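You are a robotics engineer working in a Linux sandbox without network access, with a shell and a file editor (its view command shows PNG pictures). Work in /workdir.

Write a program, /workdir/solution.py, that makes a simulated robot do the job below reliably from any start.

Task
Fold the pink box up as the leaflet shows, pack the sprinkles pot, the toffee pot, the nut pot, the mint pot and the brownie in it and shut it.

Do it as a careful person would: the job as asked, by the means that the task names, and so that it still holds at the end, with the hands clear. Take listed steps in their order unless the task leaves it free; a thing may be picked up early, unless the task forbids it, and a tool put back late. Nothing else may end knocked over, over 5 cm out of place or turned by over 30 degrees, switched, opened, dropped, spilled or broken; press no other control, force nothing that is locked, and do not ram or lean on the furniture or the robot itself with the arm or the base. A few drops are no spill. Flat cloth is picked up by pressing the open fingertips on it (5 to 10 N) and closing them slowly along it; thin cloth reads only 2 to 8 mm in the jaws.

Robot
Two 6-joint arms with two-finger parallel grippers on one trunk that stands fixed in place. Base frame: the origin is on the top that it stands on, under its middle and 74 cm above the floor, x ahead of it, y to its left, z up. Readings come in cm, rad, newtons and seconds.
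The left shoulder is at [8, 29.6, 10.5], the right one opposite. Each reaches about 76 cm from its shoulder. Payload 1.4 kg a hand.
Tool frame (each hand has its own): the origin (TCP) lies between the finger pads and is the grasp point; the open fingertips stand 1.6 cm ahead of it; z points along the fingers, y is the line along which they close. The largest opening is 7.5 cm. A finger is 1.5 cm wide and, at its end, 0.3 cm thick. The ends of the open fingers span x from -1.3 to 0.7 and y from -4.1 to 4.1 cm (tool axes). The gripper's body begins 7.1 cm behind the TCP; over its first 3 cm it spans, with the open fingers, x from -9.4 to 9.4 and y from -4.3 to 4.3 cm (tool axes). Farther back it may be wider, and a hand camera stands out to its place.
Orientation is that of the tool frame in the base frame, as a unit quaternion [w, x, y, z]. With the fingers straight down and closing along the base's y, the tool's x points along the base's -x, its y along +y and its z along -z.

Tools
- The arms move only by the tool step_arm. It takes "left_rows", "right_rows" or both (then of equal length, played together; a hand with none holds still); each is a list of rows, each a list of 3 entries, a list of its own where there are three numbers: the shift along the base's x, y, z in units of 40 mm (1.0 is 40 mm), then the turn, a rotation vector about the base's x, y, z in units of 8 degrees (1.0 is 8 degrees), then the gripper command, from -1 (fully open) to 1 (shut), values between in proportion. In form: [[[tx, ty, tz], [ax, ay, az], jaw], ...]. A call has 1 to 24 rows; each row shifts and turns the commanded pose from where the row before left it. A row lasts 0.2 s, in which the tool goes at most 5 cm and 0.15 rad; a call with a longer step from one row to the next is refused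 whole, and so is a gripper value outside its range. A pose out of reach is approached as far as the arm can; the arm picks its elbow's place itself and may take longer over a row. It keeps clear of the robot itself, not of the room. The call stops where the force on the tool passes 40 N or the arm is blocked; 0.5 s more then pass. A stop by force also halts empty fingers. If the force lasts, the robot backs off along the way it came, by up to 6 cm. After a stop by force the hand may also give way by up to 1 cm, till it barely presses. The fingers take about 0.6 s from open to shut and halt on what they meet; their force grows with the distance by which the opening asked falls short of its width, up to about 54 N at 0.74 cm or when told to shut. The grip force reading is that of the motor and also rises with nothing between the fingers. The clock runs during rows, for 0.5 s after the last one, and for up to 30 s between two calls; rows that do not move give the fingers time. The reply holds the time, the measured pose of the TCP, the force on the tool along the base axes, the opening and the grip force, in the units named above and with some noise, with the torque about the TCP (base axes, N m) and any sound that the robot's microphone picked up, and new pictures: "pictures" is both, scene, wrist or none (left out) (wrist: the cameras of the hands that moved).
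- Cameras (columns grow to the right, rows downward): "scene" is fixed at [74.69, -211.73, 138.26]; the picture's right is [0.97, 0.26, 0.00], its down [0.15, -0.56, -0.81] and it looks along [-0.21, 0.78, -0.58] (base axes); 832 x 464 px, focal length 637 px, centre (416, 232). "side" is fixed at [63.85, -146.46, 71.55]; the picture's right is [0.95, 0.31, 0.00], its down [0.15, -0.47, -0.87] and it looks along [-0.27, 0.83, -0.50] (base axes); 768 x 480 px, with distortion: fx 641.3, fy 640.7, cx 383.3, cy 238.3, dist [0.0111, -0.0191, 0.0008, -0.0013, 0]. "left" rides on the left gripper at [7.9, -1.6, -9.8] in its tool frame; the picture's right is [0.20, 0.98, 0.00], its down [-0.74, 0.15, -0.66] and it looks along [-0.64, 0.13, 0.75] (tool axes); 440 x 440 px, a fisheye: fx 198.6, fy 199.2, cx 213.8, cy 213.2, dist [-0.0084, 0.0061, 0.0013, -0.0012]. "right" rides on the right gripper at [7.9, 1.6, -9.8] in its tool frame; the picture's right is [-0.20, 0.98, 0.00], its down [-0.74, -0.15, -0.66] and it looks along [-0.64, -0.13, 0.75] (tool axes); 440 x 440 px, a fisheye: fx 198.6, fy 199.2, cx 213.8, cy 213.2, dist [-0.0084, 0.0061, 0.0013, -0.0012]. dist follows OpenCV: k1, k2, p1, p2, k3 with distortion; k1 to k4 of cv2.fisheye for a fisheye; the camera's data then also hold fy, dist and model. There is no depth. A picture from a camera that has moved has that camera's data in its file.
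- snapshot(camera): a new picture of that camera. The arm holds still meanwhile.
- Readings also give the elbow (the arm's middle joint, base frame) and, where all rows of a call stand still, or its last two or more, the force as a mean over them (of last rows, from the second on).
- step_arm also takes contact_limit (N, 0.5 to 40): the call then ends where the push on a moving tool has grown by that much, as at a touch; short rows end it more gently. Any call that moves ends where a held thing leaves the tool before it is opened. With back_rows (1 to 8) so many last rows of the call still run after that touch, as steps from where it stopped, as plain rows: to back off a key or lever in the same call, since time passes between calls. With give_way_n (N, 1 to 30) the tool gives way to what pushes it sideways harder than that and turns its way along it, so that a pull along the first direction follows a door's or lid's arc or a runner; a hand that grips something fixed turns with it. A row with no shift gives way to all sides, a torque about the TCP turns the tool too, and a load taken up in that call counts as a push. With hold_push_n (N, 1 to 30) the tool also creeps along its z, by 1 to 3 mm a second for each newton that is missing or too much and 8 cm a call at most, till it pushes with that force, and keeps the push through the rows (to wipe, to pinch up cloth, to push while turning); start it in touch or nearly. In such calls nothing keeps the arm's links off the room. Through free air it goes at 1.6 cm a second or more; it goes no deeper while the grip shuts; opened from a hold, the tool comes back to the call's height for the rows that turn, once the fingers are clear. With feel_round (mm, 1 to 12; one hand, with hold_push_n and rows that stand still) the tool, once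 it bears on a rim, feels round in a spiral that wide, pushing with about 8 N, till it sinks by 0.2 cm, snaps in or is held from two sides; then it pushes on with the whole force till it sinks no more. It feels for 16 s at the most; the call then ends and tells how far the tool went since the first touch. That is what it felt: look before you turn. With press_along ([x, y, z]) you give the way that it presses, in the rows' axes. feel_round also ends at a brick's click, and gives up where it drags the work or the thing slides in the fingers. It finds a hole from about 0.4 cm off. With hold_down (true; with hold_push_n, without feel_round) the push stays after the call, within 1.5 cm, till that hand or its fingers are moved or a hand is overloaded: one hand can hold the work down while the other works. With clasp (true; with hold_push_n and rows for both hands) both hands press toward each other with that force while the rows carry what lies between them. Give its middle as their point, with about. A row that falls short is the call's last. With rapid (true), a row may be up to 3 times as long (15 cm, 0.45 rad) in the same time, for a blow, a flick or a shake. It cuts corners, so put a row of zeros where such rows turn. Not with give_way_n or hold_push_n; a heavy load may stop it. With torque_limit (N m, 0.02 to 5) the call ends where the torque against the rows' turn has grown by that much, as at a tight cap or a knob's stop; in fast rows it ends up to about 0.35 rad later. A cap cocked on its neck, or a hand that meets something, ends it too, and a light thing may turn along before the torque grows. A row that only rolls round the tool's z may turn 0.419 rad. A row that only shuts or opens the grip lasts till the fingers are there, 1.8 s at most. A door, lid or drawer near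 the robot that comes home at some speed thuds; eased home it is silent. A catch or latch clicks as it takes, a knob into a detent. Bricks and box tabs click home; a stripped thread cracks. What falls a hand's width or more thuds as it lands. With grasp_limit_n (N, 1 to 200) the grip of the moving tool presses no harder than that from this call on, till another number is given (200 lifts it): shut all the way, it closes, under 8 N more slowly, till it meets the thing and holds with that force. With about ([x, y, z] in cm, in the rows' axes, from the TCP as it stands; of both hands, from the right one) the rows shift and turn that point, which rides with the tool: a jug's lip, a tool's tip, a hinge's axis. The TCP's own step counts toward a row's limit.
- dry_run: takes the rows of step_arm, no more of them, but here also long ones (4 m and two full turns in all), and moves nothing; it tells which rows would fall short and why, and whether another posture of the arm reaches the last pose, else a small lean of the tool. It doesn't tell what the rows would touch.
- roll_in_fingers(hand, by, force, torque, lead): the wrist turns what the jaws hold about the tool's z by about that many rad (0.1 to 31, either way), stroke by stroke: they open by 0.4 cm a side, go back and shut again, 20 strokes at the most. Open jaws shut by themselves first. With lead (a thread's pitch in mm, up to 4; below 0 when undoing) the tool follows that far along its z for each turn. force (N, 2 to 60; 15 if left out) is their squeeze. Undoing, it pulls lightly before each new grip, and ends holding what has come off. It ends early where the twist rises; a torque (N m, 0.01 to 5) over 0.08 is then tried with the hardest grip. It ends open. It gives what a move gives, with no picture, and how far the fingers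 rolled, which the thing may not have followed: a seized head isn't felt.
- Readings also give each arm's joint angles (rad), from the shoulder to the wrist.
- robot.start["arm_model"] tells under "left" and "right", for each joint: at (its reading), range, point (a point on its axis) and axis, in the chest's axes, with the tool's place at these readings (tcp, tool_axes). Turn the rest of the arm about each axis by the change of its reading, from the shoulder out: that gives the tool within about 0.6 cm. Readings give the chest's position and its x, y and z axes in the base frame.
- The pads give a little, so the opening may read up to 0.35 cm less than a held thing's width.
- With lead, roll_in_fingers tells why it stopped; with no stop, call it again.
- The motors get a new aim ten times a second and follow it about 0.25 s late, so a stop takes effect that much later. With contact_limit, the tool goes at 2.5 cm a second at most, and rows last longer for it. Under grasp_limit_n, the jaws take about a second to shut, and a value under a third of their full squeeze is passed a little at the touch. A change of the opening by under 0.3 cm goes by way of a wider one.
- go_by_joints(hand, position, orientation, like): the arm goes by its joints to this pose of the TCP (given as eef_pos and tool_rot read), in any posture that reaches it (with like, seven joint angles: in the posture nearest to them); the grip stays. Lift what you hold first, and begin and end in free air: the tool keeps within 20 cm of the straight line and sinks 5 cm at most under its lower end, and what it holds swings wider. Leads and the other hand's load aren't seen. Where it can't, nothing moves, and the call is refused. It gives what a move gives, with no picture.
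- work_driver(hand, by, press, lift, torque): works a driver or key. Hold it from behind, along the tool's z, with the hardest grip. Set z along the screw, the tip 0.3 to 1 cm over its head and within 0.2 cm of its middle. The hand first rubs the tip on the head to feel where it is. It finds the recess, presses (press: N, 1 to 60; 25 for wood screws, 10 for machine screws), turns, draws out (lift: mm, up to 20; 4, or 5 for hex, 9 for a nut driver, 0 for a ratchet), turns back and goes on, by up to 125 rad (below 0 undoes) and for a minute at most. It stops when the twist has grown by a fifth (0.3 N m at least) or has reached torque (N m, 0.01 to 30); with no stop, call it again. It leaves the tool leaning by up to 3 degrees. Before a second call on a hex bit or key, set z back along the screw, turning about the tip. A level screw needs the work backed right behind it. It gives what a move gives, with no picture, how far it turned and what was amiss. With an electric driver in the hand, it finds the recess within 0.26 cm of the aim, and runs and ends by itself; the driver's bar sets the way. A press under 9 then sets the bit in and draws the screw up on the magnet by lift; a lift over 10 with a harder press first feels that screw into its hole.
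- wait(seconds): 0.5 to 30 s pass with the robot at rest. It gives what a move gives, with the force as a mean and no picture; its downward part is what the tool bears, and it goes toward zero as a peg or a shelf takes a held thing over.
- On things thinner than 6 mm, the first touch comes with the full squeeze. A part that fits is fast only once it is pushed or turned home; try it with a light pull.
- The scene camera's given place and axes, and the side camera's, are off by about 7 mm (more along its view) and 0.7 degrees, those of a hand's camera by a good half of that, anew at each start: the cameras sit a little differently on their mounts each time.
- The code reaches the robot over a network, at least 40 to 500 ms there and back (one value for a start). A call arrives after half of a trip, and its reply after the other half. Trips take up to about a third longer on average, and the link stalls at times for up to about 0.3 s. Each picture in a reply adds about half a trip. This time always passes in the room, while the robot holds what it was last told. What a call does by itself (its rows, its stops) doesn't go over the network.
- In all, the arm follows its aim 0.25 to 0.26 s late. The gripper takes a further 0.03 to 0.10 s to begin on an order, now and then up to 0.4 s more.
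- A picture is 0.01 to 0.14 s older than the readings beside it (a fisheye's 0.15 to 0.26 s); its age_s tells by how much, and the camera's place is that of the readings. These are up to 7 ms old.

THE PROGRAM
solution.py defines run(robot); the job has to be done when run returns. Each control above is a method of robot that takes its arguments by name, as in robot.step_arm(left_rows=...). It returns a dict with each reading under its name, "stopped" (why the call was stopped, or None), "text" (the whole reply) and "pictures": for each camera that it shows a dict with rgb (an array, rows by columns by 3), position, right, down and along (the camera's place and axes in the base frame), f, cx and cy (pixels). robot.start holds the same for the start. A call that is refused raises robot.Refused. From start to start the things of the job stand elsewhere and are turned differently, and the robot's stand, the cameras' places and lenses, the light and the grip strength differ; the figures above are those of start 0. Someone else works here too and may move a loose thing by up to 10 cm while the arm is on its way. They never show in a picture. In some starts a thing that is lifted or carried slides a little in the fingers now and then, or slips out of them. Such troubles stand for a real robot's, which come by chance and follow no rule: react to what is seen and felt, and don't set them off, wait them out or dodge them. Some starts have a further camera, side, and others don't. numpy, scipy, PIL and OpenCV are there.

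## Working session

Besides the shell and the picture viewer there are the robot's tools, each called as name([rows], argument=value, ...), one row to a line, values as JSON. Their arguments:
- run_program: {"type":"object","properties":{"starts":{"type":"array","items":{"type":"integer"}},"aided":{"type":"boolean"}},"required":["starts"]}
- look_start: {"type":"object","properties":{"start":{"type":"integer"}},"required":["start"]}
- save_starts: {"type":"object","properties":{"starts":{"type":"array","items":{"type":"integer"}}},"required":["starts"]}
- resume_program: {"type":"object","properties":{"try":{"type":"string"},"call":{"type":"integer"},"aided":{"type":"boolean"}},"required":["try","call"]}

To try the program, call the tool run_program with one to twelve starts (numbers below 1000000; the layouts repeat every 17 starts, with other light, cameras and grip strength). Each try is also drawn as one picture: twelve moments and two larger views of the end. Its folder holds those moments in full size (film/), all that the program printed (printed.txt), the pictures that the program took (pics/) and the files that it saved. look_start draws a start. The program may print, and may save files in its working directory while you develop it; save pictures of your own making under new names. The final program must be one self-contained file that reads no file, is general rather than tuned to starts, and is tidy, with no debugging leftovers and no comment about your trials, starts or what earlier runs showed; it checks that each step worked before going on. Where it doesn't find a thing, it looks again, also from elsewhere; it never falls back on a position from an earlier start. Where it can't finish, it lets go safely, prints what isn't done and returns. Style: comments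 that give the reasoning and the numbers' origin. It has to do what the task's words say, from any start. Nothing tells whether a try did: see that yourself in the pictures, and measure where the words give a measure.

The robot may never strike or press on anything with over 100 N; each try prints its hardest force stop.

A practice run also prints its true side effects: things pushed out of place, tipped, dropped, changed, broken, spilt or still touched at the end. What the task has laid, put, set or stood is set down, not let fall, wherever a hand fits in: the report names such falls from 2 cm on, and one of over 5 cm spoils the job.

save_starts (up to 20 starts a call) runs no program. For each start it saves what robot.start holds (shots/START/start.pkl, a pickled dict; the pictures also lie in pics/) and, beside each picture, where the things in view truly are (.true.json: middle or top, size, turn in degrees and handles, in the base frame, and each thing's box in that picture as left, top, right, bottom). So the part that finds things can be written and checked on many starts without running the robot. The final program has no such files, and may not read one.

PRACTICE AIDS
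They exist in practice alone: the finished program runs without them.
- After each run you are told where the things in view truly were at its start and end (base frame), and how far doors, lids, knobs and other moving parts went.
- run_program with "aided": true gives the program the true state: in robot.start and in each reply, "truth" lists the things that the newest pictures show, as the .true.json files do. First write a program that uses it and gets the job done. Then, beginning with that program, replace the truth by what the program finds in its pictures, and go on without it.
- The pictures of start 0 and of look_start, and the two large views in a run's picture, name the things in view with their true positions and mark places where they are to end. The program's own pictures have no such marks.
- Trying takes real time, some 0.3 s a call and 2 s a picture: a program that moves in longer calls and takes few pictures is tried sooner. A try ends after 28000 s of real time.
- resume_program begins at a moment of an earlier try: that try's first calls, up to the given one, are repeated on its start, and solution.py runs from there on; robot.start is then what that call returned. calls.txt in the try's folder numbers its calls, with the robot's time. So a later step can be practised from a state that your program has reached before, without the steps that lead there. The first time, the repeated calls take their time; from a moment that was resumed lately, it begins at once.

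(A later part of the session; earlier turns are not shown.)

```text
#25r overhead:657    t=49 box[ 9.2  12.67 13.92] err[ 0.26  0.33 -0.08] r[ 0.2 -0.2 -0.2] F[ 1. -0.  0.] o=7.49/7.50 g=0.1  
#27r overhead:657    t=52 box[ 5.77 26.64 13.97] err[ 0.11  0.25 -0.03] r[ 0.3 -0.1 -0.4] F[ 3.  0. -0.] o=7.49/7.50 g=0.1  
#29r overhead:657    t=56 box[ 5.75 26.54 11.99] err[ 0.09  0.15 -0.  ] r[0.2 0.1 0.6] F[0. 0. 2.] o=7.49/7.50 g=0.0  
#32r overhead:657    t=64 box[  1.8  -30.47  10.02] err[-0.12  0.26  0.03] r[ 0.5  0.3 -0.6] F[0. 0. 1.] o=7.49/7.50 g=0.2

start 26: the program ran to its end; ended at 74 s after 33 calls; force stops 0; side effects: none; picture: runs/059_start26/film.png
truly, at the start (base frame, cm): pink box middle [27.6, -28.6, 0.2], turned 55.0 degrees; sprinkles pot middle [55.1, -45.6, 1.4], turned -38.0 degrees; pink box inside top [27.5, -28.5, 0.3], turned 55.0 degrees; toffee pot middle [20.1, 0.4, 1.4], turned -152.0 degrees; nut pot middle [35.6, -57.5, 1.4], turned 55.0 degrees; mint pot middle [42.3, -67.2, 1.4], turned -33.0 degrees; brownie middle [63.3, -55.0, 1.2], turned 154.0 degrees; black shaft seal middle [28.3, 15.6, 0.7], turned -43.0 degrees; pink box left side middle [21.1, -37.8, 0.2], turned to 0.0 degrees (shut 90.0, open 0.0); pink box left front ear middle [30.8, -44.5, 0.2], turned to -0.0 degrees (shut 90.0, open 0.0); pink box left back ear middle [11.6, -31.0, 0.2], turned to 0.0 degrees (shut 90.0, open 0.0); pink box front wall middle [37.2, -35.3, 0.2], turned to -0.0 degrees (shut 90.0, open 0.0); pink box wall top middle [39.6, -37.0, 0.2], turned to -0.0 degrees (shut 90.0, open 0.0); pink box inner wall middle [41.9, -38.6, 0.2], turned to 0.0 degrees (shut 90.0, open 0.0); pink box back wall middle [18.0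, -21.8, 0.2], turned to -0.0 degrees (shut 90.0, open 0.0); pink box left lid wing middle [2.7, -23.6, 0.2], turned to 0.0 degrees (shut 90.0, open 0.0)
truly, at the end (base frame, cm): pink box middle [27.6, -28.6, 0.2], turned 55.0 degrees; sprinkles pot middle [55.1, -45.6, 1.4], turned -38.0 degrees; pink box inside top [27.5, -28.5, 0.3], turned 55.0 degrees; toffee pot middle [20.1, 0.4, 1.4], turned -152.0 degrees; nut pot middle [35.6, -57.5, 1.4], turned 55.0 degrees; mint pot middle [42.3, -67.2, 1.4], turned -33.0 degrees; brownie middle [63.3, -55.0, 1.2], turned 154.0 degrees; black shaft seal middle [28.3, 15.6, 0.7], turned -43.0 degrees; pink box left front ear middle [30.8, -44.5, 0.2], turned to -0.0 degrees (shut 90.0, open 0.0); pink box inner wall middle [41.9, -38.6, 0.2], turned to 0.0 degrees (shut 90.0, open 0.0); pink box wall top middle [39.6, -37.0, 0.2], turned to -0.0 degrees (shut 90.0, open 0.0); pink box front wall middle [37.2, -35.3, 0.2], turned to -0.0 degrees (shut 90.0, open 0.0); pink box left side middle [21.1, -37.8, 0.2], turned to 0.0 degrees (shut 90.0, open 0.0); pink box right front ear middle [43.6, -26.2, 0.2], turned to -0.0 degrees (shut 90.0, open 0.0); pink box right lid wing middle [14.4, -6.9, 0.2], turned to 0.0 degrees (shut 90.0, open 0.0); box leaflet middle [47.8, -9.9, 13.3], turned -36.0 degrees
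truly, parts that move: pink box left side turns from 90 (shut) to 0 (open) degrees: 0 at the start, 0 to 0 on the way, 0 at the end; pink box left front ear turns from 90 (shut) to 0 (open) degrees: -0 at the start, -0 to -0 on the way, -0 at the end; pink box left back ear turns from 90 (shut) to 0 (open) degrees: 0 at the start, 0 to 0 on the way, 0 at the end; pink box front wall turns from 90 (shut) to 0 (open) degrees: -0 at the start, -0 to -0 on the way, -0 at the end; pink box wall top turns from 90 (shut) to 0 (open) degrees: -0 at the start, -0 to -0 on the way, -0 at the end; pink box inner wall turns from 90 (shut) to 0 (open) degrees: 0 at the start, 0 to 0 on the way, 0 at the end; pink box back wall turns from 90 (shut) to 0 (open) degrees: -0 at the start, -0 to -0 on the way, -0 at the end; pink box left lid wing turns from 90 (shut) to 0 (open) degrees: 0 at the start, 0 to 0 on the way, 0 at the end
o=7.49/7.50 g=0.1  
wrist [(array([ 25.8, -28. ,   0. ]), 55), (array([ 14.6, -17.8,   0. ]), -130), (array([ 26.1, -26.3,   0. ]), 40)]
#4    fit r 166/210+127/154 151/203+89/109 box[ 28.  -28.8] 54.2  | T: BOX[27.6,-28.6,0.2] 55 tilt0
#5r overhead:657    t=13 box[  2.04 -12.69   8.09] err[-0.23  0.13  0.09] r[-0.1  0.6  0.4] F[-0. -1.  1.] o=7.49/7.50 g=0.1  
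#6    fit r 145/161+118/121 box[ 28.  -28.8] 53.9  | T: BOX[27.6,-28.6,0.2] 55 tilt0
#7r overhead:657    t=17 box[ 4.77 -2.6   7.71] err[ 0.1  -0.07 -0.12] r[ 0.4 -0.6  0.5] F[ 3. -1. -0.] o=7.49/7.50 g=0.1  
#8    fit r 126/156+157/180 box[ 28.2 -28.8] 54.2  | T: BOX[27.6,-28.6,0.2] 55 tilt0
#9r overhead:657    t=23 box[-0.23 -8.39  7.86] err[-0.02 -0.14 -0.14] r[-0.3  0.4  0.5] F[-1.  1. -2.] o=7.49/7.50 g=0.1  
#10    fit r 157/184+156/171 box[ 28.1 -28.8] 54.3  | T: BOX[27.6,-28.6,0.2] 55 tilt0
#11r overhead:657    t=28 box[-10.06 -10.39   7.63] err[-0.14  0.07 -0.09] r[ 0.9  0.4 -1. ] F[-0. -3.  0.] o=7.49/7.50 g=0.0  
#12    fit r 135/181+91/120 box[ 28.  -28.8] 54.5  | T: BOX[27.6,-28.6,0.2] 55 tilt0
#13r overhead:657    t=33 box[-0.   -8.37  6.98] err[ 0.15 -0.01 -0.02] r[ 0.1 -0.6 -0.7] F[-1.  1. -2.] o=7.49/7.50 g=0.0  
#14    fit r 152/181+202/217 box[ 28.1 -28.8] 54.6  | T: BOX[27.6,-28.6,0.2] 55 tilt0
#15r overhead:657    t=38 box[-3.88 -1.49  6.13] err[ 0.06 -0.21 -0.04] r[-0.7  0.1  0.7] F[-1.  1. -0.] o=7.49/7.50 g=0.1  
#16    fit r 113/123+177/193 box[ 28.1 -28.8] 54.6  | T: BOX[27.6,-28.6,0.2] 55 tilt0
#17r overhead:657    t=43 box[-37.91  -6.78  16.05] err[-0.23  0.04  0.05] r[-0.1  0.6 -0.5] F[ 2.  3. -1.] o=7.49/7.50 g=0.1  
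#19r overhead:657    t=46 box[-25.72 -16.22  16.11] err[0.16 0.31 0.11] r[0.4 0.1 0.3] F[ 1.  2. -1.] o=7.49/7.50 g=0.1  
#21r overhead:657    t=49 box[-10.3  -18.2   15.61] err[ 0.12  0.27 -0.4 ] r[ 0.7 -0.2  0.4] F[ 0. -3.  1.] o=7.49/7.50 g=0.1  
#23r overhead:657    t=53 box[-0.78 -9.92 15.93] err[ 0.14 -0.19 -0.07] r[-0.2 -0.4  0.5] F[ 1. -2.  1.] o=7.49/7.50 g=0.1  
#25r overhead:657    t=56 box[ 7.46  5.4  13.93] err[ 0.37 -0.12 -0.07] r[ 0.4 -0.2  0.5] F[ 2. -2.  0.] o=7.49/7.50 g=0.0  
#27r overhead:657    t=60 box[10.11 19.8  13.98] err[-0.02  0.16 -0.02] r[ 0.5 -0.3  0.2] F[0. 1. 1.] o=7.49/7.50 g=0.1  
#29r overhead:657    t=64 box[10.12 19.73 12.18] err[-0.01  0.09  0.18] r[ 0.2 -0.3  0.8] F[0. 0. 1.] o=7.49/7.50 g=0.0  
#32r overhead:657    t=72 box[-17.58 -30.2   10.18] err[0.08 0.26 0.18] r[ 0.5 -0.2 -0.6] F[ 1.  4. -1.] o=7.49/7.50 g=0.0

start 29: the program ran to its end; ended at 65 s after 33 calls; force stops 0; side effects: none; picture: runs/059_start29/film.png
truly, at the start (base frame, cm): pink box middle [30.0, -38.1, 0.2], turned 73.0 degrees; sprinkles pot middle [46.1, -47.8, 1.7], turned 45.0 degrees; pink box inside top [29.8, -38.1, 0.3], turned 73.0 degrees; toffee pot middle [17.3, 2.8, 1.4], turned 23.0 degrees; nut pot middle [62.6, -33.1, 1.4], turned 45.0 degrees; mint pot middle [60.1, -40.7, 1.4], turned 120.0 degrees; brownie middle [47.4, -22.8, 1.2], turned 31.0 degrees; pink box left back ear middle [15.5, -45.3, 0.2], turned to 0.0 degrees (shut 90.0, open 0.0); pink box left side middle [26.6, -48.8, 0.2], turned to 0.0 degrees (shut 90.0, open 0.0); black shaft seal middle [28.3, 15.6, 0.7], turned -43.0 degrees; pink box left lid wing middle [4.7, -41.0, 0.2], turned to 0.0 degrees (shut 90.0, open 0.0); pink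 box back wall middle [18.8, -34.6, 0.2], turned to -0.0 degrees (shut 90.0, open 0.0); pink box left front ear middle [37.9, -52.3, 0.2], turned to 0.0 degrees (shut 90.0, open 0.0); pink box lid middle [8.1, -31.3, 0.2], turned to -0.0 degrees (shut 90.0, open 0.0); pink box front wall middle [41.2, -41.6, 0.2], turned to -0.0 degrees (shut 90.0, open 0.0); pink box wall top middle [43.9, -42.4, 0.2], turned to -0.0 degrees (shut 90.0, open 0.0)
truly, at the end (base frame, cm): pink box middle [30.0, -38.1, 0.2], turned 73.0 degrees; sprinkles pot middle [46.1, -47.8, 1.7], turned 45.0 degrees; pink box inside top [29.8, -38.1, 0.3], turned 73.0 degrees; toffee pot middle [17.3, 2.8, 1.4], turned 23.0 degrees; nut pot middle [62.6, -33.1, 1.4], turned 45.0 degrees; mint pot middle [60.1, -40.7, 1.4], turned 120.0 degrees; brownie middle [47.4, -22.8, 1.2], turned 31.0 degrees; pink box left front ear middle [37.9, -52.3, 0.2], turned to 0.0 degrees (shut 90.0, open 0.0); black shaft seal middle [28.3, 15.6, 0.7], turned -43.0 degrees; pink box inner wall middle [46.6, -43.3, 0.2], turned to -0.0 degrees (shut 90.0, open 0.0); pink box wall top middle [43.9, -42.4, 0.2], turned to -0.0 degrees (shut 90.0, open 0.0); pink box front wall middle [41.2, -41.6, 0.2], turned to -0.0 degrees (shut 90.0, open 0.0); pink box left side middle [26.6, -48.8, 0.2], turned to 0.0 degrees (shut 90.0, open 0.0); pink box right front ear middle [44.5, -30.9, 0.2], turned to -0.0 degrees (shut 90.0, open 0.0); pink box left back ear middle [15.5, -45.3, 0.2], turned to 0.0 degrees (shut 90.0, open 0.0); box leaflet middle [50.4, -3.9, 13.3], turned -44.0 degrees
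truly, parts that move: pink box left back ear turns from 90 (shut) to 0 (open) degrees: 0 at the start, 0 to 0 on the way, 0 at the end; pink box left side turns from 90 (shut) to 0 (open) degrees: 0 at the start, 0 to 0 on the way, 0 at the end; pink box left lid wing turns from 90 (shut) to 0 (open) degrees: 0 at the start, 0 to 0 on the way, 0 at the end; pink box back wall turns from 90 (shut) to 0 (open) degrees: -0 at the start, -0 to -0 on the way, -0 at the end; pink box left front ear turns from 90 (shut) to 0 (open) degrees: 0 at the start, 0 to 0 on the way, 0 at the end; pink box lid turns from 90 (shut) to 0 (open) degrees: -0 at the start, -0 to -0 on the way, -0 at the end; pink box front wall turns from 90 (shut) to 0 (open) degrees: -0 at the start, -0 to -0 on the way, -0 at the end; pink box wall top turns from 90 (shut) to 0 (open) degrees: -0 at the start, -0 to -0 on the way, -0 at the end
.  0.] o=7.51/7.50 g=0.1  
wrist [(array([ 28.4, -38.7,   0. ]), 75), (array([ 13.1, -35. ,   0. ]), -105), (array([ 27.1, -38.4,   0. ]), 90)]
#4    fit r 186/219+187/213 167/213+107/127 box[ 29.9 -37.6] 72.8  | T: BOX[30.0,-38.1,0.2] 73 tilt0
#5r overhead:657    t=12 box[-1.28 -8.57  8.05] err[0.   0.3  0.06] r[ 0.6 -0.1  0.5] F[-0.  1. -0.] o=7.51/7.50 g=0.0  
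#6    fit r 122/162+119/137 box[ 29.8 -37.5] 73.1  | T: BOX[30.0,-38.1,0.2] 73 tilt0
#7r overhead:657    t=16 box[ 6.19 -1.61  7.74] err[ 0.19 -0.15 -0.09] r[ 0.1 -0.7  0.9] F[ 1. -3.  0.] o=7.51/7.50 g=0.1  
#8    fit r 151/156+176/205 box[ 30.2 -37.8] 72.9  | T: BOX[30.0,-38.1,0.2] 73 tilt0
#9r overhead:657    t=21 box[-1.23 -3.67  7.91] err[-0.2  -0.09 -0.09] r[-0.1  0.5  0.8] F[ 1.  2. -1.] o=7.51/7.50 g=0.2  
#10    fit r 179/206+250/264 box[ 30.2 -37.8] 73.0  | T: BOX[30.0,-38.1,0.2] 73 tilt0
#11r overhead:657    t=25 box[-10.42  -0.24   7.65] err[-0.04  0.2  -0.07] r[ 0.9 -0.2 -0.8] F[-1. -1.  0.] o=7.51/7.50 g=0.1  
#12    fit r 158/171+150/177 box[ 30.1 -37.8] 73.2  | T: BOX[30.0,-38.1,0.2] 73 tilt0
#13r overhead:657    t=30 box[-0.74 -3.8   6.94] err[ 0.2  -0.13 -0.06] r[-0.2 -0.6 -0.5] F[-0. -0.  0.] o=7.51/7.50 g=0.1  
#14    fit r 158/181+183/207 box[ 30.1 -37.8] 73.3  | T: BOX[30.0,-38.1,0.2] 73 tilt0
#15r overhead:657    t=34 box[-0.83  4.11  6.14] err[-0.27 -0.22 -0.04] r[-0.6  0.2  0.8] F[ 0. -1.  1.] o=7.51/7.50 g=0.1  
#16    fit r 129/132+189/204 box[ 30.1 -37.8] 73.2  | T: BOX[30.0,-38.1,0.2] 73 tilt0
#17r overhead:657    t=38 box[-29.9    9.99  16.04] err[-0.08 -0.    0.05] r[0.2 0.6 0.6] F[ 2.  1. -2.] o=7.51/7.50 g=0.0  
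#19r overhead:657    t=41 box[-21.6   -2.67  16.03] err[0.14 0.3  0.03] r[ 0.6 -0.1  0.3] F[ 2.  3. -1.] o=7.51/7.50 g=0.1  
#21r overhead:657    t=44 box[-7.61 -9.51 15.9 ] err[ 0.1   0.23 -0.1 ] r[ 0.5 -0.1  0.4] F[0. 1. 0.] o=7.51/7.50 g=0.1  
#23r overhead:657    t=47 box[ 4.19 -4.73 15.92] err[ 0.12 -0.25 -0.08] r[-0.2 -0.4  0.4] F[ 0. -3.  0.] o=7.51/7.50 g=0.0  
#25r overhead:657    t=50 box[16.71  7.25 14.03] err[ 0.19 -0.16  0.03] r[ 0.  -0.6  0.5] F[ 1. -2.  1.] o=7.51/7.50 g=0.1  
#27r overhead:657    t=53 box[23.99 19.84 14.  ] err[0.09 0.03 0.  ] r[ 0.5 -0.4  0.6] F[ 1. -0.  1.] o=7.51/7.50 g=0.1  
#29r overhead:657    t=57 box[23.89 19.87 12.02] err[-0.01  0.06  0.02] r[ 0.4 -0.2  0.8] F[ 2. -0.  0.] o=7.51/7.50 g=0.0  
#32r overhead:657    t=64 box[-18.21 -18.53  10.03] err[0.19 0.27 0.03] r[ 0.5 -0.3 -0.7] F[ 2.  5. -2.] o=7.51/7.50 g=0.0

start 33: the program ran to its end; ended at 64 s after 33 calls; force stops 0; side effects: none; picture: runs/059_start33/film.png
truly, at the start (base frame, cm): pink box middle [26.8, -27.5, 0.2], turned 53.0 degrees; sprinkles pot middle [41.5, -20.9, 1.6], turned -27.0 degrees; pink box inside top [26.7, -27.4, 0.3], turned 53.0 degrees; toffee pot middle [33.0, -11.2, 1.4], turned 139.0 degrees; nut pot middle [58.0, -31.1, 1.4], turned 42.0 degrees; mint pot middle [49.5, -51.3, 1.4], turned -127.0 degrees; brownie middle [55.1, -38.4, 1.2], turned 124.0 degrees; black shaft seal middle [28.3, 15.6, 0.7], turned -43.0 degrees; pink box left front ear middle [29.4, -43.5, 0.2], turned to 0.0 degrees (shut 90.0, open 0.0); pink box left side middle [20.0, -36.5, 0.2], turned to -0.0 degrees (shut 90.0, open 0.0); pink box left back ear middle [10.7, -29.4, 0.2], turned to 0.0 degrees (shut 90.0, open 0.0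); pink box front wall middle [36.1, -34.6, 0.2], turned to 0.0 degrees (shut 90.0, open 0.0); pink box wall top middle [38.4, -36.4, 0.2], turned to 0.0 degrees (shut 90.0, open 0.0); pink box inner wall middle [40.7, -38.1, 0.2], turned to 0.0 degrees (shut 90.0, open 0.0); box leaflet middle [46.8, -2.1, 13.3], turned -48.0 degrees; pink box back wall middle [17.5, -20.4, 0.2], turned to -0.0 degrees (shut 90.0, open 0.0)
truly, at the end (base frame, cm): pink box middle [26.8, -27.5, 0.2], turned 53.0 degrees; sprinkles pot middle [41.5, -20.9, 1.6], turned -27.0 degrees; pink box inside top [26.7, -27.4, 0.3], turned 53.0 degrees; toffee pot middle [33.0, -11.2, 1.4], turned 139.0 degrees; nut pot middle [58.0, -31.1, 1.4], turned 42.0 degrees; mint pot middle [49.5, -51.3, 1.4], turned -127.0 degrees; brownie middle [55.1, -38.4, 1.2], turned 124.0 degrees; black shaft seal middle [28.3, 15.6, 0.7], turned -43.0 degrees; pink box left front ear middle [29.4, -43.5, 0.2], turned to 0.0 degrees (shut 90.0, open 0.0); pink box inner wall middle [40.7, -38.1, 0.2], turned to 0.0 degrees (shut 90.0, open 0.0); pink box wall top middle [38.4, -36.4, 0.2], turned to 0.0 degrees (shut 90.0, open 0.0); pink box front wall middle [36.1, -34.6, 0.2], turned to 0.0 degrees (shut 90.0, open 0.0); box leaflet middle [46.8, -2.1, 13.3], turned -48.0 degrees; pink box left side middle [20.0, -36.5, 0.2], turned to -0.0 degrees (shut 90.0, open 0.0); pink box right front ear middle [42.9, -25.7, 0.2], turned to 0.0 degrees (shut 90.0, open 0.0); pink box right lid wing middle [14.4, -5.3, 0.2], turned to 0.0 degrees (shut 90.0, open 0.0)
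truly, parts that move: pink box left front ear turns from 90 (shut) to 0 (open) degrees: 0 at the start, 0 to 0 on the way, 0 at the end; pink box left side turns from 90 (shut) to 0 (open) degrees: -0 at the start, -0 to -0 on the way, -0 at the end; pink box left back ear turns from 90 (shut) to 0 (open) degrees: 0 at the start, 0 to 0 on the way, 0 at the end; pink box front wall turns from 90 (shut) to 0 (open) degrees: 0 at the start, 0 to 0 on the way, 0 at the end; pink box wall top turns from 90 (shut) to 0 (open) degrees: 0 at the start, 0 to 0 on the way, 0 at the end; pink box inner wall turns from 90 (shut) to 0 (open) degrees: 0 at the start, 0 to 0 on the way, 0 at the end; pink box back wall turns from 90 (shut) to 0 (open) degrees: -0 at the start, -0 to -0 on the way, -0 at the end; pink box right front ear turns from 90 (shut) to 0 (open) degrees: 0 at the start, 0 to 0 on the way, 0 at the end
 g=0.1  
wrist [(array([ 26.9, -27. ,   0. ]), 50), (array([ 16.1, -17.8,   0. ]), -130), (array([ 26.4, -26.9,   0. ]), 65)]
#4    fit r 192/218+144/172 179/202+89/109 box[ 26.4 -27.5] 52.2  | T: BOX[26.8,-27.5,0.2] 53 tilt0
#5r overhead:657    t=12 box[  3.77 -13.74   8.06] err[-0.14  0.26  0.07] r[0.3 0.  0.7] F[-0.  0.  1.] o=7.47/7.50 g=0.0  
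#6    fit r 142/163+87/91 box[ 26.2 -27.4] 51.5  | T: BOX[26.8,-27.5,0.2] 53 tilt0
#7r overhead:657    t=15 box[ 5.74 -3.59  7.56] err[ 0.13  0.07 -0.26] r[ 0.2 -0.5  0.5] F[ 1. -0.  0.] o=7.47/7.50 g=0.1  
#8    fit r 124/146+137/167 box[ 26.3 -27.6] 52.1  | T: BOX[26.8,-27.5,0.2] 53 tilt0
#9r overhead:657    t=20 box[ 1.31 -9.83  7.79] err[-0.07 -0.09 -0.2 ] r[-0.4  0.6  0.7] F[ 1. -1. -1.] o=7.47/7.50 g=0.0  
#10    fit r 157/165+119/125 box[ 26.3 -27.7] 52.1  | T: BOX[26.8,-27.5,0.2] 53 tilt0
#11r overhead:657    t=24 box[ -8.25 -12.49   7.75] err[-0.18  0.17  0.04] r[ 1.2  0.4 -1. ] F[-0. -2.  1.] o=7.47/7.50 g=0.1  
#12    fit r 156/178+107/117 box[ 26.3 -27.7] 52.3  | T: BOX[26.8,-27.5,0.2] 53 tilt0
#13r overhead:657    t=29 box[ 1.67 -9.66  6.9 ] err[ 0.18  0.09 -0.1 ] r[-0.2 -0.6 -0.5] F[-1.  1.  0.] o=7.47/7.50 g=0.1  
#14    fit r 155/168+176/193 box[ 26.3 -27.7] 52.3  | T: BOX[26.8,-27.5,0.2] 53 tilt0
#15r overhead:657    t=33 box[-2.93 -3.27  6.07] err[-0.09 -0.26 -0.1 ] r[-0.5  0.1  0.8] F[-1.  2.  0.] o=7.47/7.50 g=0.1  
#16    fit r 102/113+154/166 box[ 26.3 -27.7] 52.3  | T: BOX[26.8,-27.5,0.2] 53 tilt0
#17r overhead:657    t=38 box[-37.37 -10.57  15.85] err[-0.31 -0.09 -0.14] r[-0.   0.4 -0.2] F[ 1.  2. -2.] o=7.47/7.50 g=0.2  
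#19r overhead:657    t=40 box[-25.04 -19.55  15.79] err[-0.15  0.15 -0.19] r[ 0.2 -0.2 -0.3] F[ 0.  1. -1.] o=7.47/7.50 g=0.1  
#21r overhead:657    t=43 box[ -9.48 -20.63  15.39] err[-0.11  0.37 -0.6 ] r[ 0.7 -0.4 -0.4] F[ 1. -0. -1.] o=7.47/7.50 g=0.1  
#23r overhead:657    t=46 box[ -0.07 -12.01  15.66] err[ 0.18 -0.11 -0.33] r[-0.  -0.7 -0.4] F[ 1. -2.  2.] o=7.47/7.50 g=0.1  
#25r overhead:657    t=49 box[ 7.37  3.51 13.72] err[ 0.24 -0.14 -0.27] r[ 0.3 -0.3 -0.6] F[ 2. -1. -0.] o=7.47/7.50 g=0.1  
#27r overhead:657    t=52 box[ 9.67 18.19 13.81] err[ 0.08  0.33 -0.19] r[ 0.3 -0.4 -0.2] F[-1.  0.  0.] o=7.47/7.50 g=0.1  
#29r overhead:657    t=56 box[ 9.76 17.89 12.04] err[0.18 0.02 0.04] r[ 0.2 -0.3  0.6] F[-0.  0.  1.] o=7.47/7.50 g=0.2  
#32r overhead:657    t=63 box[-16.44 -33.    10.08] err[-0.32  0.28  0.1 ] r[ 0.2 -0.  -0.6] F[ 0.  5. -2.] o=7.47/7.50 g=0.1

start 3: the program ran to its end; ended at 66 s after 33 calls; force stops 0; side effects: none; picture: runs/059_start3/film.png
truly, at the start (base frame, cm): pink box middle [28.0, -39.6, 0.2], turned 65.0 degrees; sprinkles pot middle [63.9, -45.2, 1.4], turned -133.0 degrees; pink box inside top [27.8, -39.6, 0.3], turned 65.0 degrees; toffee pot middle [25.9, -4.9, 1.4], turned -165.0 degrees; nut pot middle [50.9, -29.2, 1.4], turned 129.0 degrees; mint pot middle [53.1, -51.7, 1.4], turned 152.0 degrees; brownie middle [54.9, -60.0, 1.2], turned -46.0 degrees; pink box left side middle [23.2, -49.8, 0.2], turned to 0.0 degrees (shut 90.0, open 0.0); pink box left back ear middle [12.6, -44.8, 0.2], turned to 0.0 degrees (shut 90.0, open 0.0); black shaft seal middle [28.3, 15.6, 0.7], turned -43.0 degrees; pink box left front ear middle [33.8, -54.8, 0.2], turned to -0.0 degrees (shut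 90.0, open 0.0); pink box back wall middle [17.4, -34.6, 0.2], turned to -0.0 degrees (shut 90.0, open 0.0); pink box left lid wing middle [2.6, -39.0, 0.2], turned to 0.0 degrees (shut 90.0, open 0.0); pink box front wall middle [38.6, -44.6, 0.2], turned to -0.0 degrees (shut 90.0, open 0.0); pink box lid middle [7.2, -29.9, 0.2], turned to 0.0 degrees (shut 90.0, open 0.0); pink box wall top middle [41.2, -45.9, 0.2], turned to -0.0 degrees (shut 90.0, open 0.0)
truly, at the end (base frame, cm): pink box middle [28.0, -39.6, 0.2], turned 65.0 degrees; sprinkles pot middle [63.9, -45.2, 1.4], turned -133.0 degrees; pink box inside top [27.8, -39.6, 0.3], turned 65.0 degrees; toffee pot middle [25.9, -4.9, 1.4], turned -165.0 degrees; nut pot middle [50.9, -29.2, 1.4], turned 129.0 degrees; mint pot middle [53.1, -51.7, 1.4], turned 152.0 degrees; brownie middle [54.9, -60.0, 1.2], turned -46.0 degrees; pink box left front ear middle [33.8, -54.8, 0.2], turned to -0.0 degrees (shut 90.0, open 0.0); pink box inner wall middle [43.8, -47.1, 0.2], turned to -0.0 degrees (shut 90.0, open 0.0); pink box wall top middle [41.2, -45.9, 0.2], turned to -0.0 degrees (shut 90.0, open 0.0); black shaft seal middle [28.3, 15.6, 0.7], turned -43.0 degrees; pink box front wall middle [38.6, -44.6, 0.2], turned to -0.0 degrees (shut 90.0, open 0.0); pink box left side middle [23.2, -49.8, 0.2], turned to 0.0 degrees (shut 90.0, open 0.0); pink box right front ear middle [43.4, -34.5, 0.2], turned to -0.0 degrees (shut 90.0, open 0.0); pink box left back ear middle [12.6, -44.8, 0.2], turned to 0.0 degrees (shut 90.0, open 0.0); pink box right side middle [32.7, -29.5, 0.2], turned to 0.0 degrees (shut 90.0, open 0.0)
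truly, parts that move: pink box left side turns from 90 (shut) to 0 (open) degrees: 0 at the start, 0 to 0 on the way, 0 at the end; pink box left back ear turns from 90 (shut) to 0 (open) degrees: 0 at the start, 0 to 0 on the way, 0 at the end; pink box left front ear turns from 90 (shut) to 0 (open) degrees: -0 at the start, -0 to -0 on the way, -0 at the end; pink box back wall turns from 90 (shut) to 0 (open) degrees: -0 at the start, -0 to -0 on the way, -0 at the end; pink box left lid wing turns from 90 (shut) to 0 (open) degrees: 0 at the start, 0 to 0 on the way, 0 at the end; pink box front wall turns from 90 (shut) to 0 (open) degrees: -0 at the start, -0 to -0 on the way, -0 at the end; pink box lid turns from 90 (shut) to 0 (open) degrees: 0 at the start, 0 to 0 on the way, 0 at the end; pink box wall top turns from 90 (shut) to 0 (open) degrees: -0 at the start, -0 to -0 on the way, -0 at the end
] F[ 1. -0. -1.] o=7.5/7.50 g=0.0  
wrist [(array([ 25.9, -38.4,   0. ]), 65), (array([ 13.1, -33.9,   0. ]), -115), (array([ 26.4, -38.5,   0. ]), 50)]
#4    fit r 168/205+173/195 165/223+92/112 box[ 28.6 -39.2] 65.5  | T: BOX[28.0,-39.6,0.2] 65 tilt0
#5r overhead:657    t=13 box[ 0.36 -9.46  8.11] err[0.09 0.12 0.1 ] r[ 0.2 -0.6 -0.5] F[0. 1. 1.] o=7.5/7.50 g=0.0  
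#6    fit r 124/152+121/132 box[ 28.6 -39.1] 65.5  | T: BOX[28.0,-39.6,0.2] 65 tilt0
#7r overhead:657    t=16 box[ 7.05 -1.6   7.69] err[ 0.12 -0.11 -0.14] r[ 0.2 -0.7  0.8] F[ 1. -2.  0.] o=7.5/7.50 g=0.1  
#8    fit r 142/152+164/194 box[ 29.  -39.2] 65.5  | T: BOX[28.0,-39.6,0.2] 65 tilt0
#9r overhead:657    t=21 box[-0.29 -4.26  7.91] err[-0.21 -0.04 -0.1 ] r[0.1 0.5 0.7] F[-0. -0. -1.] o=7.5/7.50 g=0.0  
#10    fit r 176/204+252/267 box[ 29.  -39.3] 65.4  | T: BOX[28.0,-39.6,0.2] 65 tilt0
#11r overhead:657    t=26 box[-9.68 -1.74  7.69] err[-0.01  0.13 -0.04] r[ 1.1  0.2 -1.1] F[-1. -2. -0.] o=7.5/7.50 g=0.1  
#12    fit r 146/152+140/166 box[ 28.9 -39.3] 65.5  | T: BOX[28.0,-39.6,0.2] 65 tilt0
#13r overhead:657    t=31 box[ 0.19 -4.36  6.95] err[ 0.16 -0.08 -0.06] r[-0.4 -0.7 -0.6] F[-0.  0.  0.] o=7.5/7.50 g=0.0  
#14    fit r 138/172+167/190 box[ 29.  -39.2] 65.5  | T: BOX[28.0,-39.6,0.2] 65 tilt0
#15r overhead:657    t=34 box[-0.38  3.56  6.18] err[-0.05 -0.17  0.  ] r[-0.5  0.1  0.9] F[-0.  1.  0.] o=7.5/7.50 g=0.0  
#16    fit r 121/125+182/201 box[ 29.  -39.2] 65.5  | T: BOX[28.0,-39.6,0.2] 65 tilt0
#17r overhead:657    t=39 box[-29.31   5.57  15.98] err[-0.14  0.07 -0.03] r[ 0.2  0.5 -0.3] F[ 1.  1. -2.] o=7.5/7.50 g=0.0  
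#19r overhead:657    t=42 box[-19.26  -6.05  15.99] err[ 0.16  0.22 -0.02] r[ 0.6 -0.1  0.1] F[ 1.  2. -1.] o=7.5/7.50 g=0.1  
#21r overhead:657    t=44 box[ -4.62 -10.92  15.87] err[-0.03  0.17 -0.14] r[ 0.5 -0.1  0.4] F[-0. -4.  1.] o=7.5/7.50 g=0.0  
#23r overhead:657    t=48 box[ 6.38 -4.54 15.98] err[ 0.01 -0.23 -0.02] r[-0.4 -0.3  0.4] F[ 1. -4.  1.] o=7.5/7.50 g=0.1  
#25r overhead:657    t=51 box[17.2   9.03 14.05] err[ 0.07 -0.13  0.04] r[ 0.1 -0.4  0.3] F[ 1. -1.  1.] o=7.5/7.50 g=0.0  
#27r overhead:657    t=54 box[22.75 22.5  14.05] err[-0.03  0.05  0.04] r[ 0.1 -0.2  0.5] F[-2. -0. -1.] o=7.5/7.50 g=0.1  
#29r overhead:657    t=58 box[22.69 22.53 12.12] err[-0.09  0.08  0.12] r[-0.  -0.1  0.9] F[1. 1. 2.] o=7.5/7.50 g=0.0  
#32r overhead:657    t=65 box[-14.05 -21.13  10.03] err[-0.07  0.37  0.02] r[ 0.3 -0.  -0.6] F[ 2.  4. -1.] o=7.5/7.50 g=0.1
```

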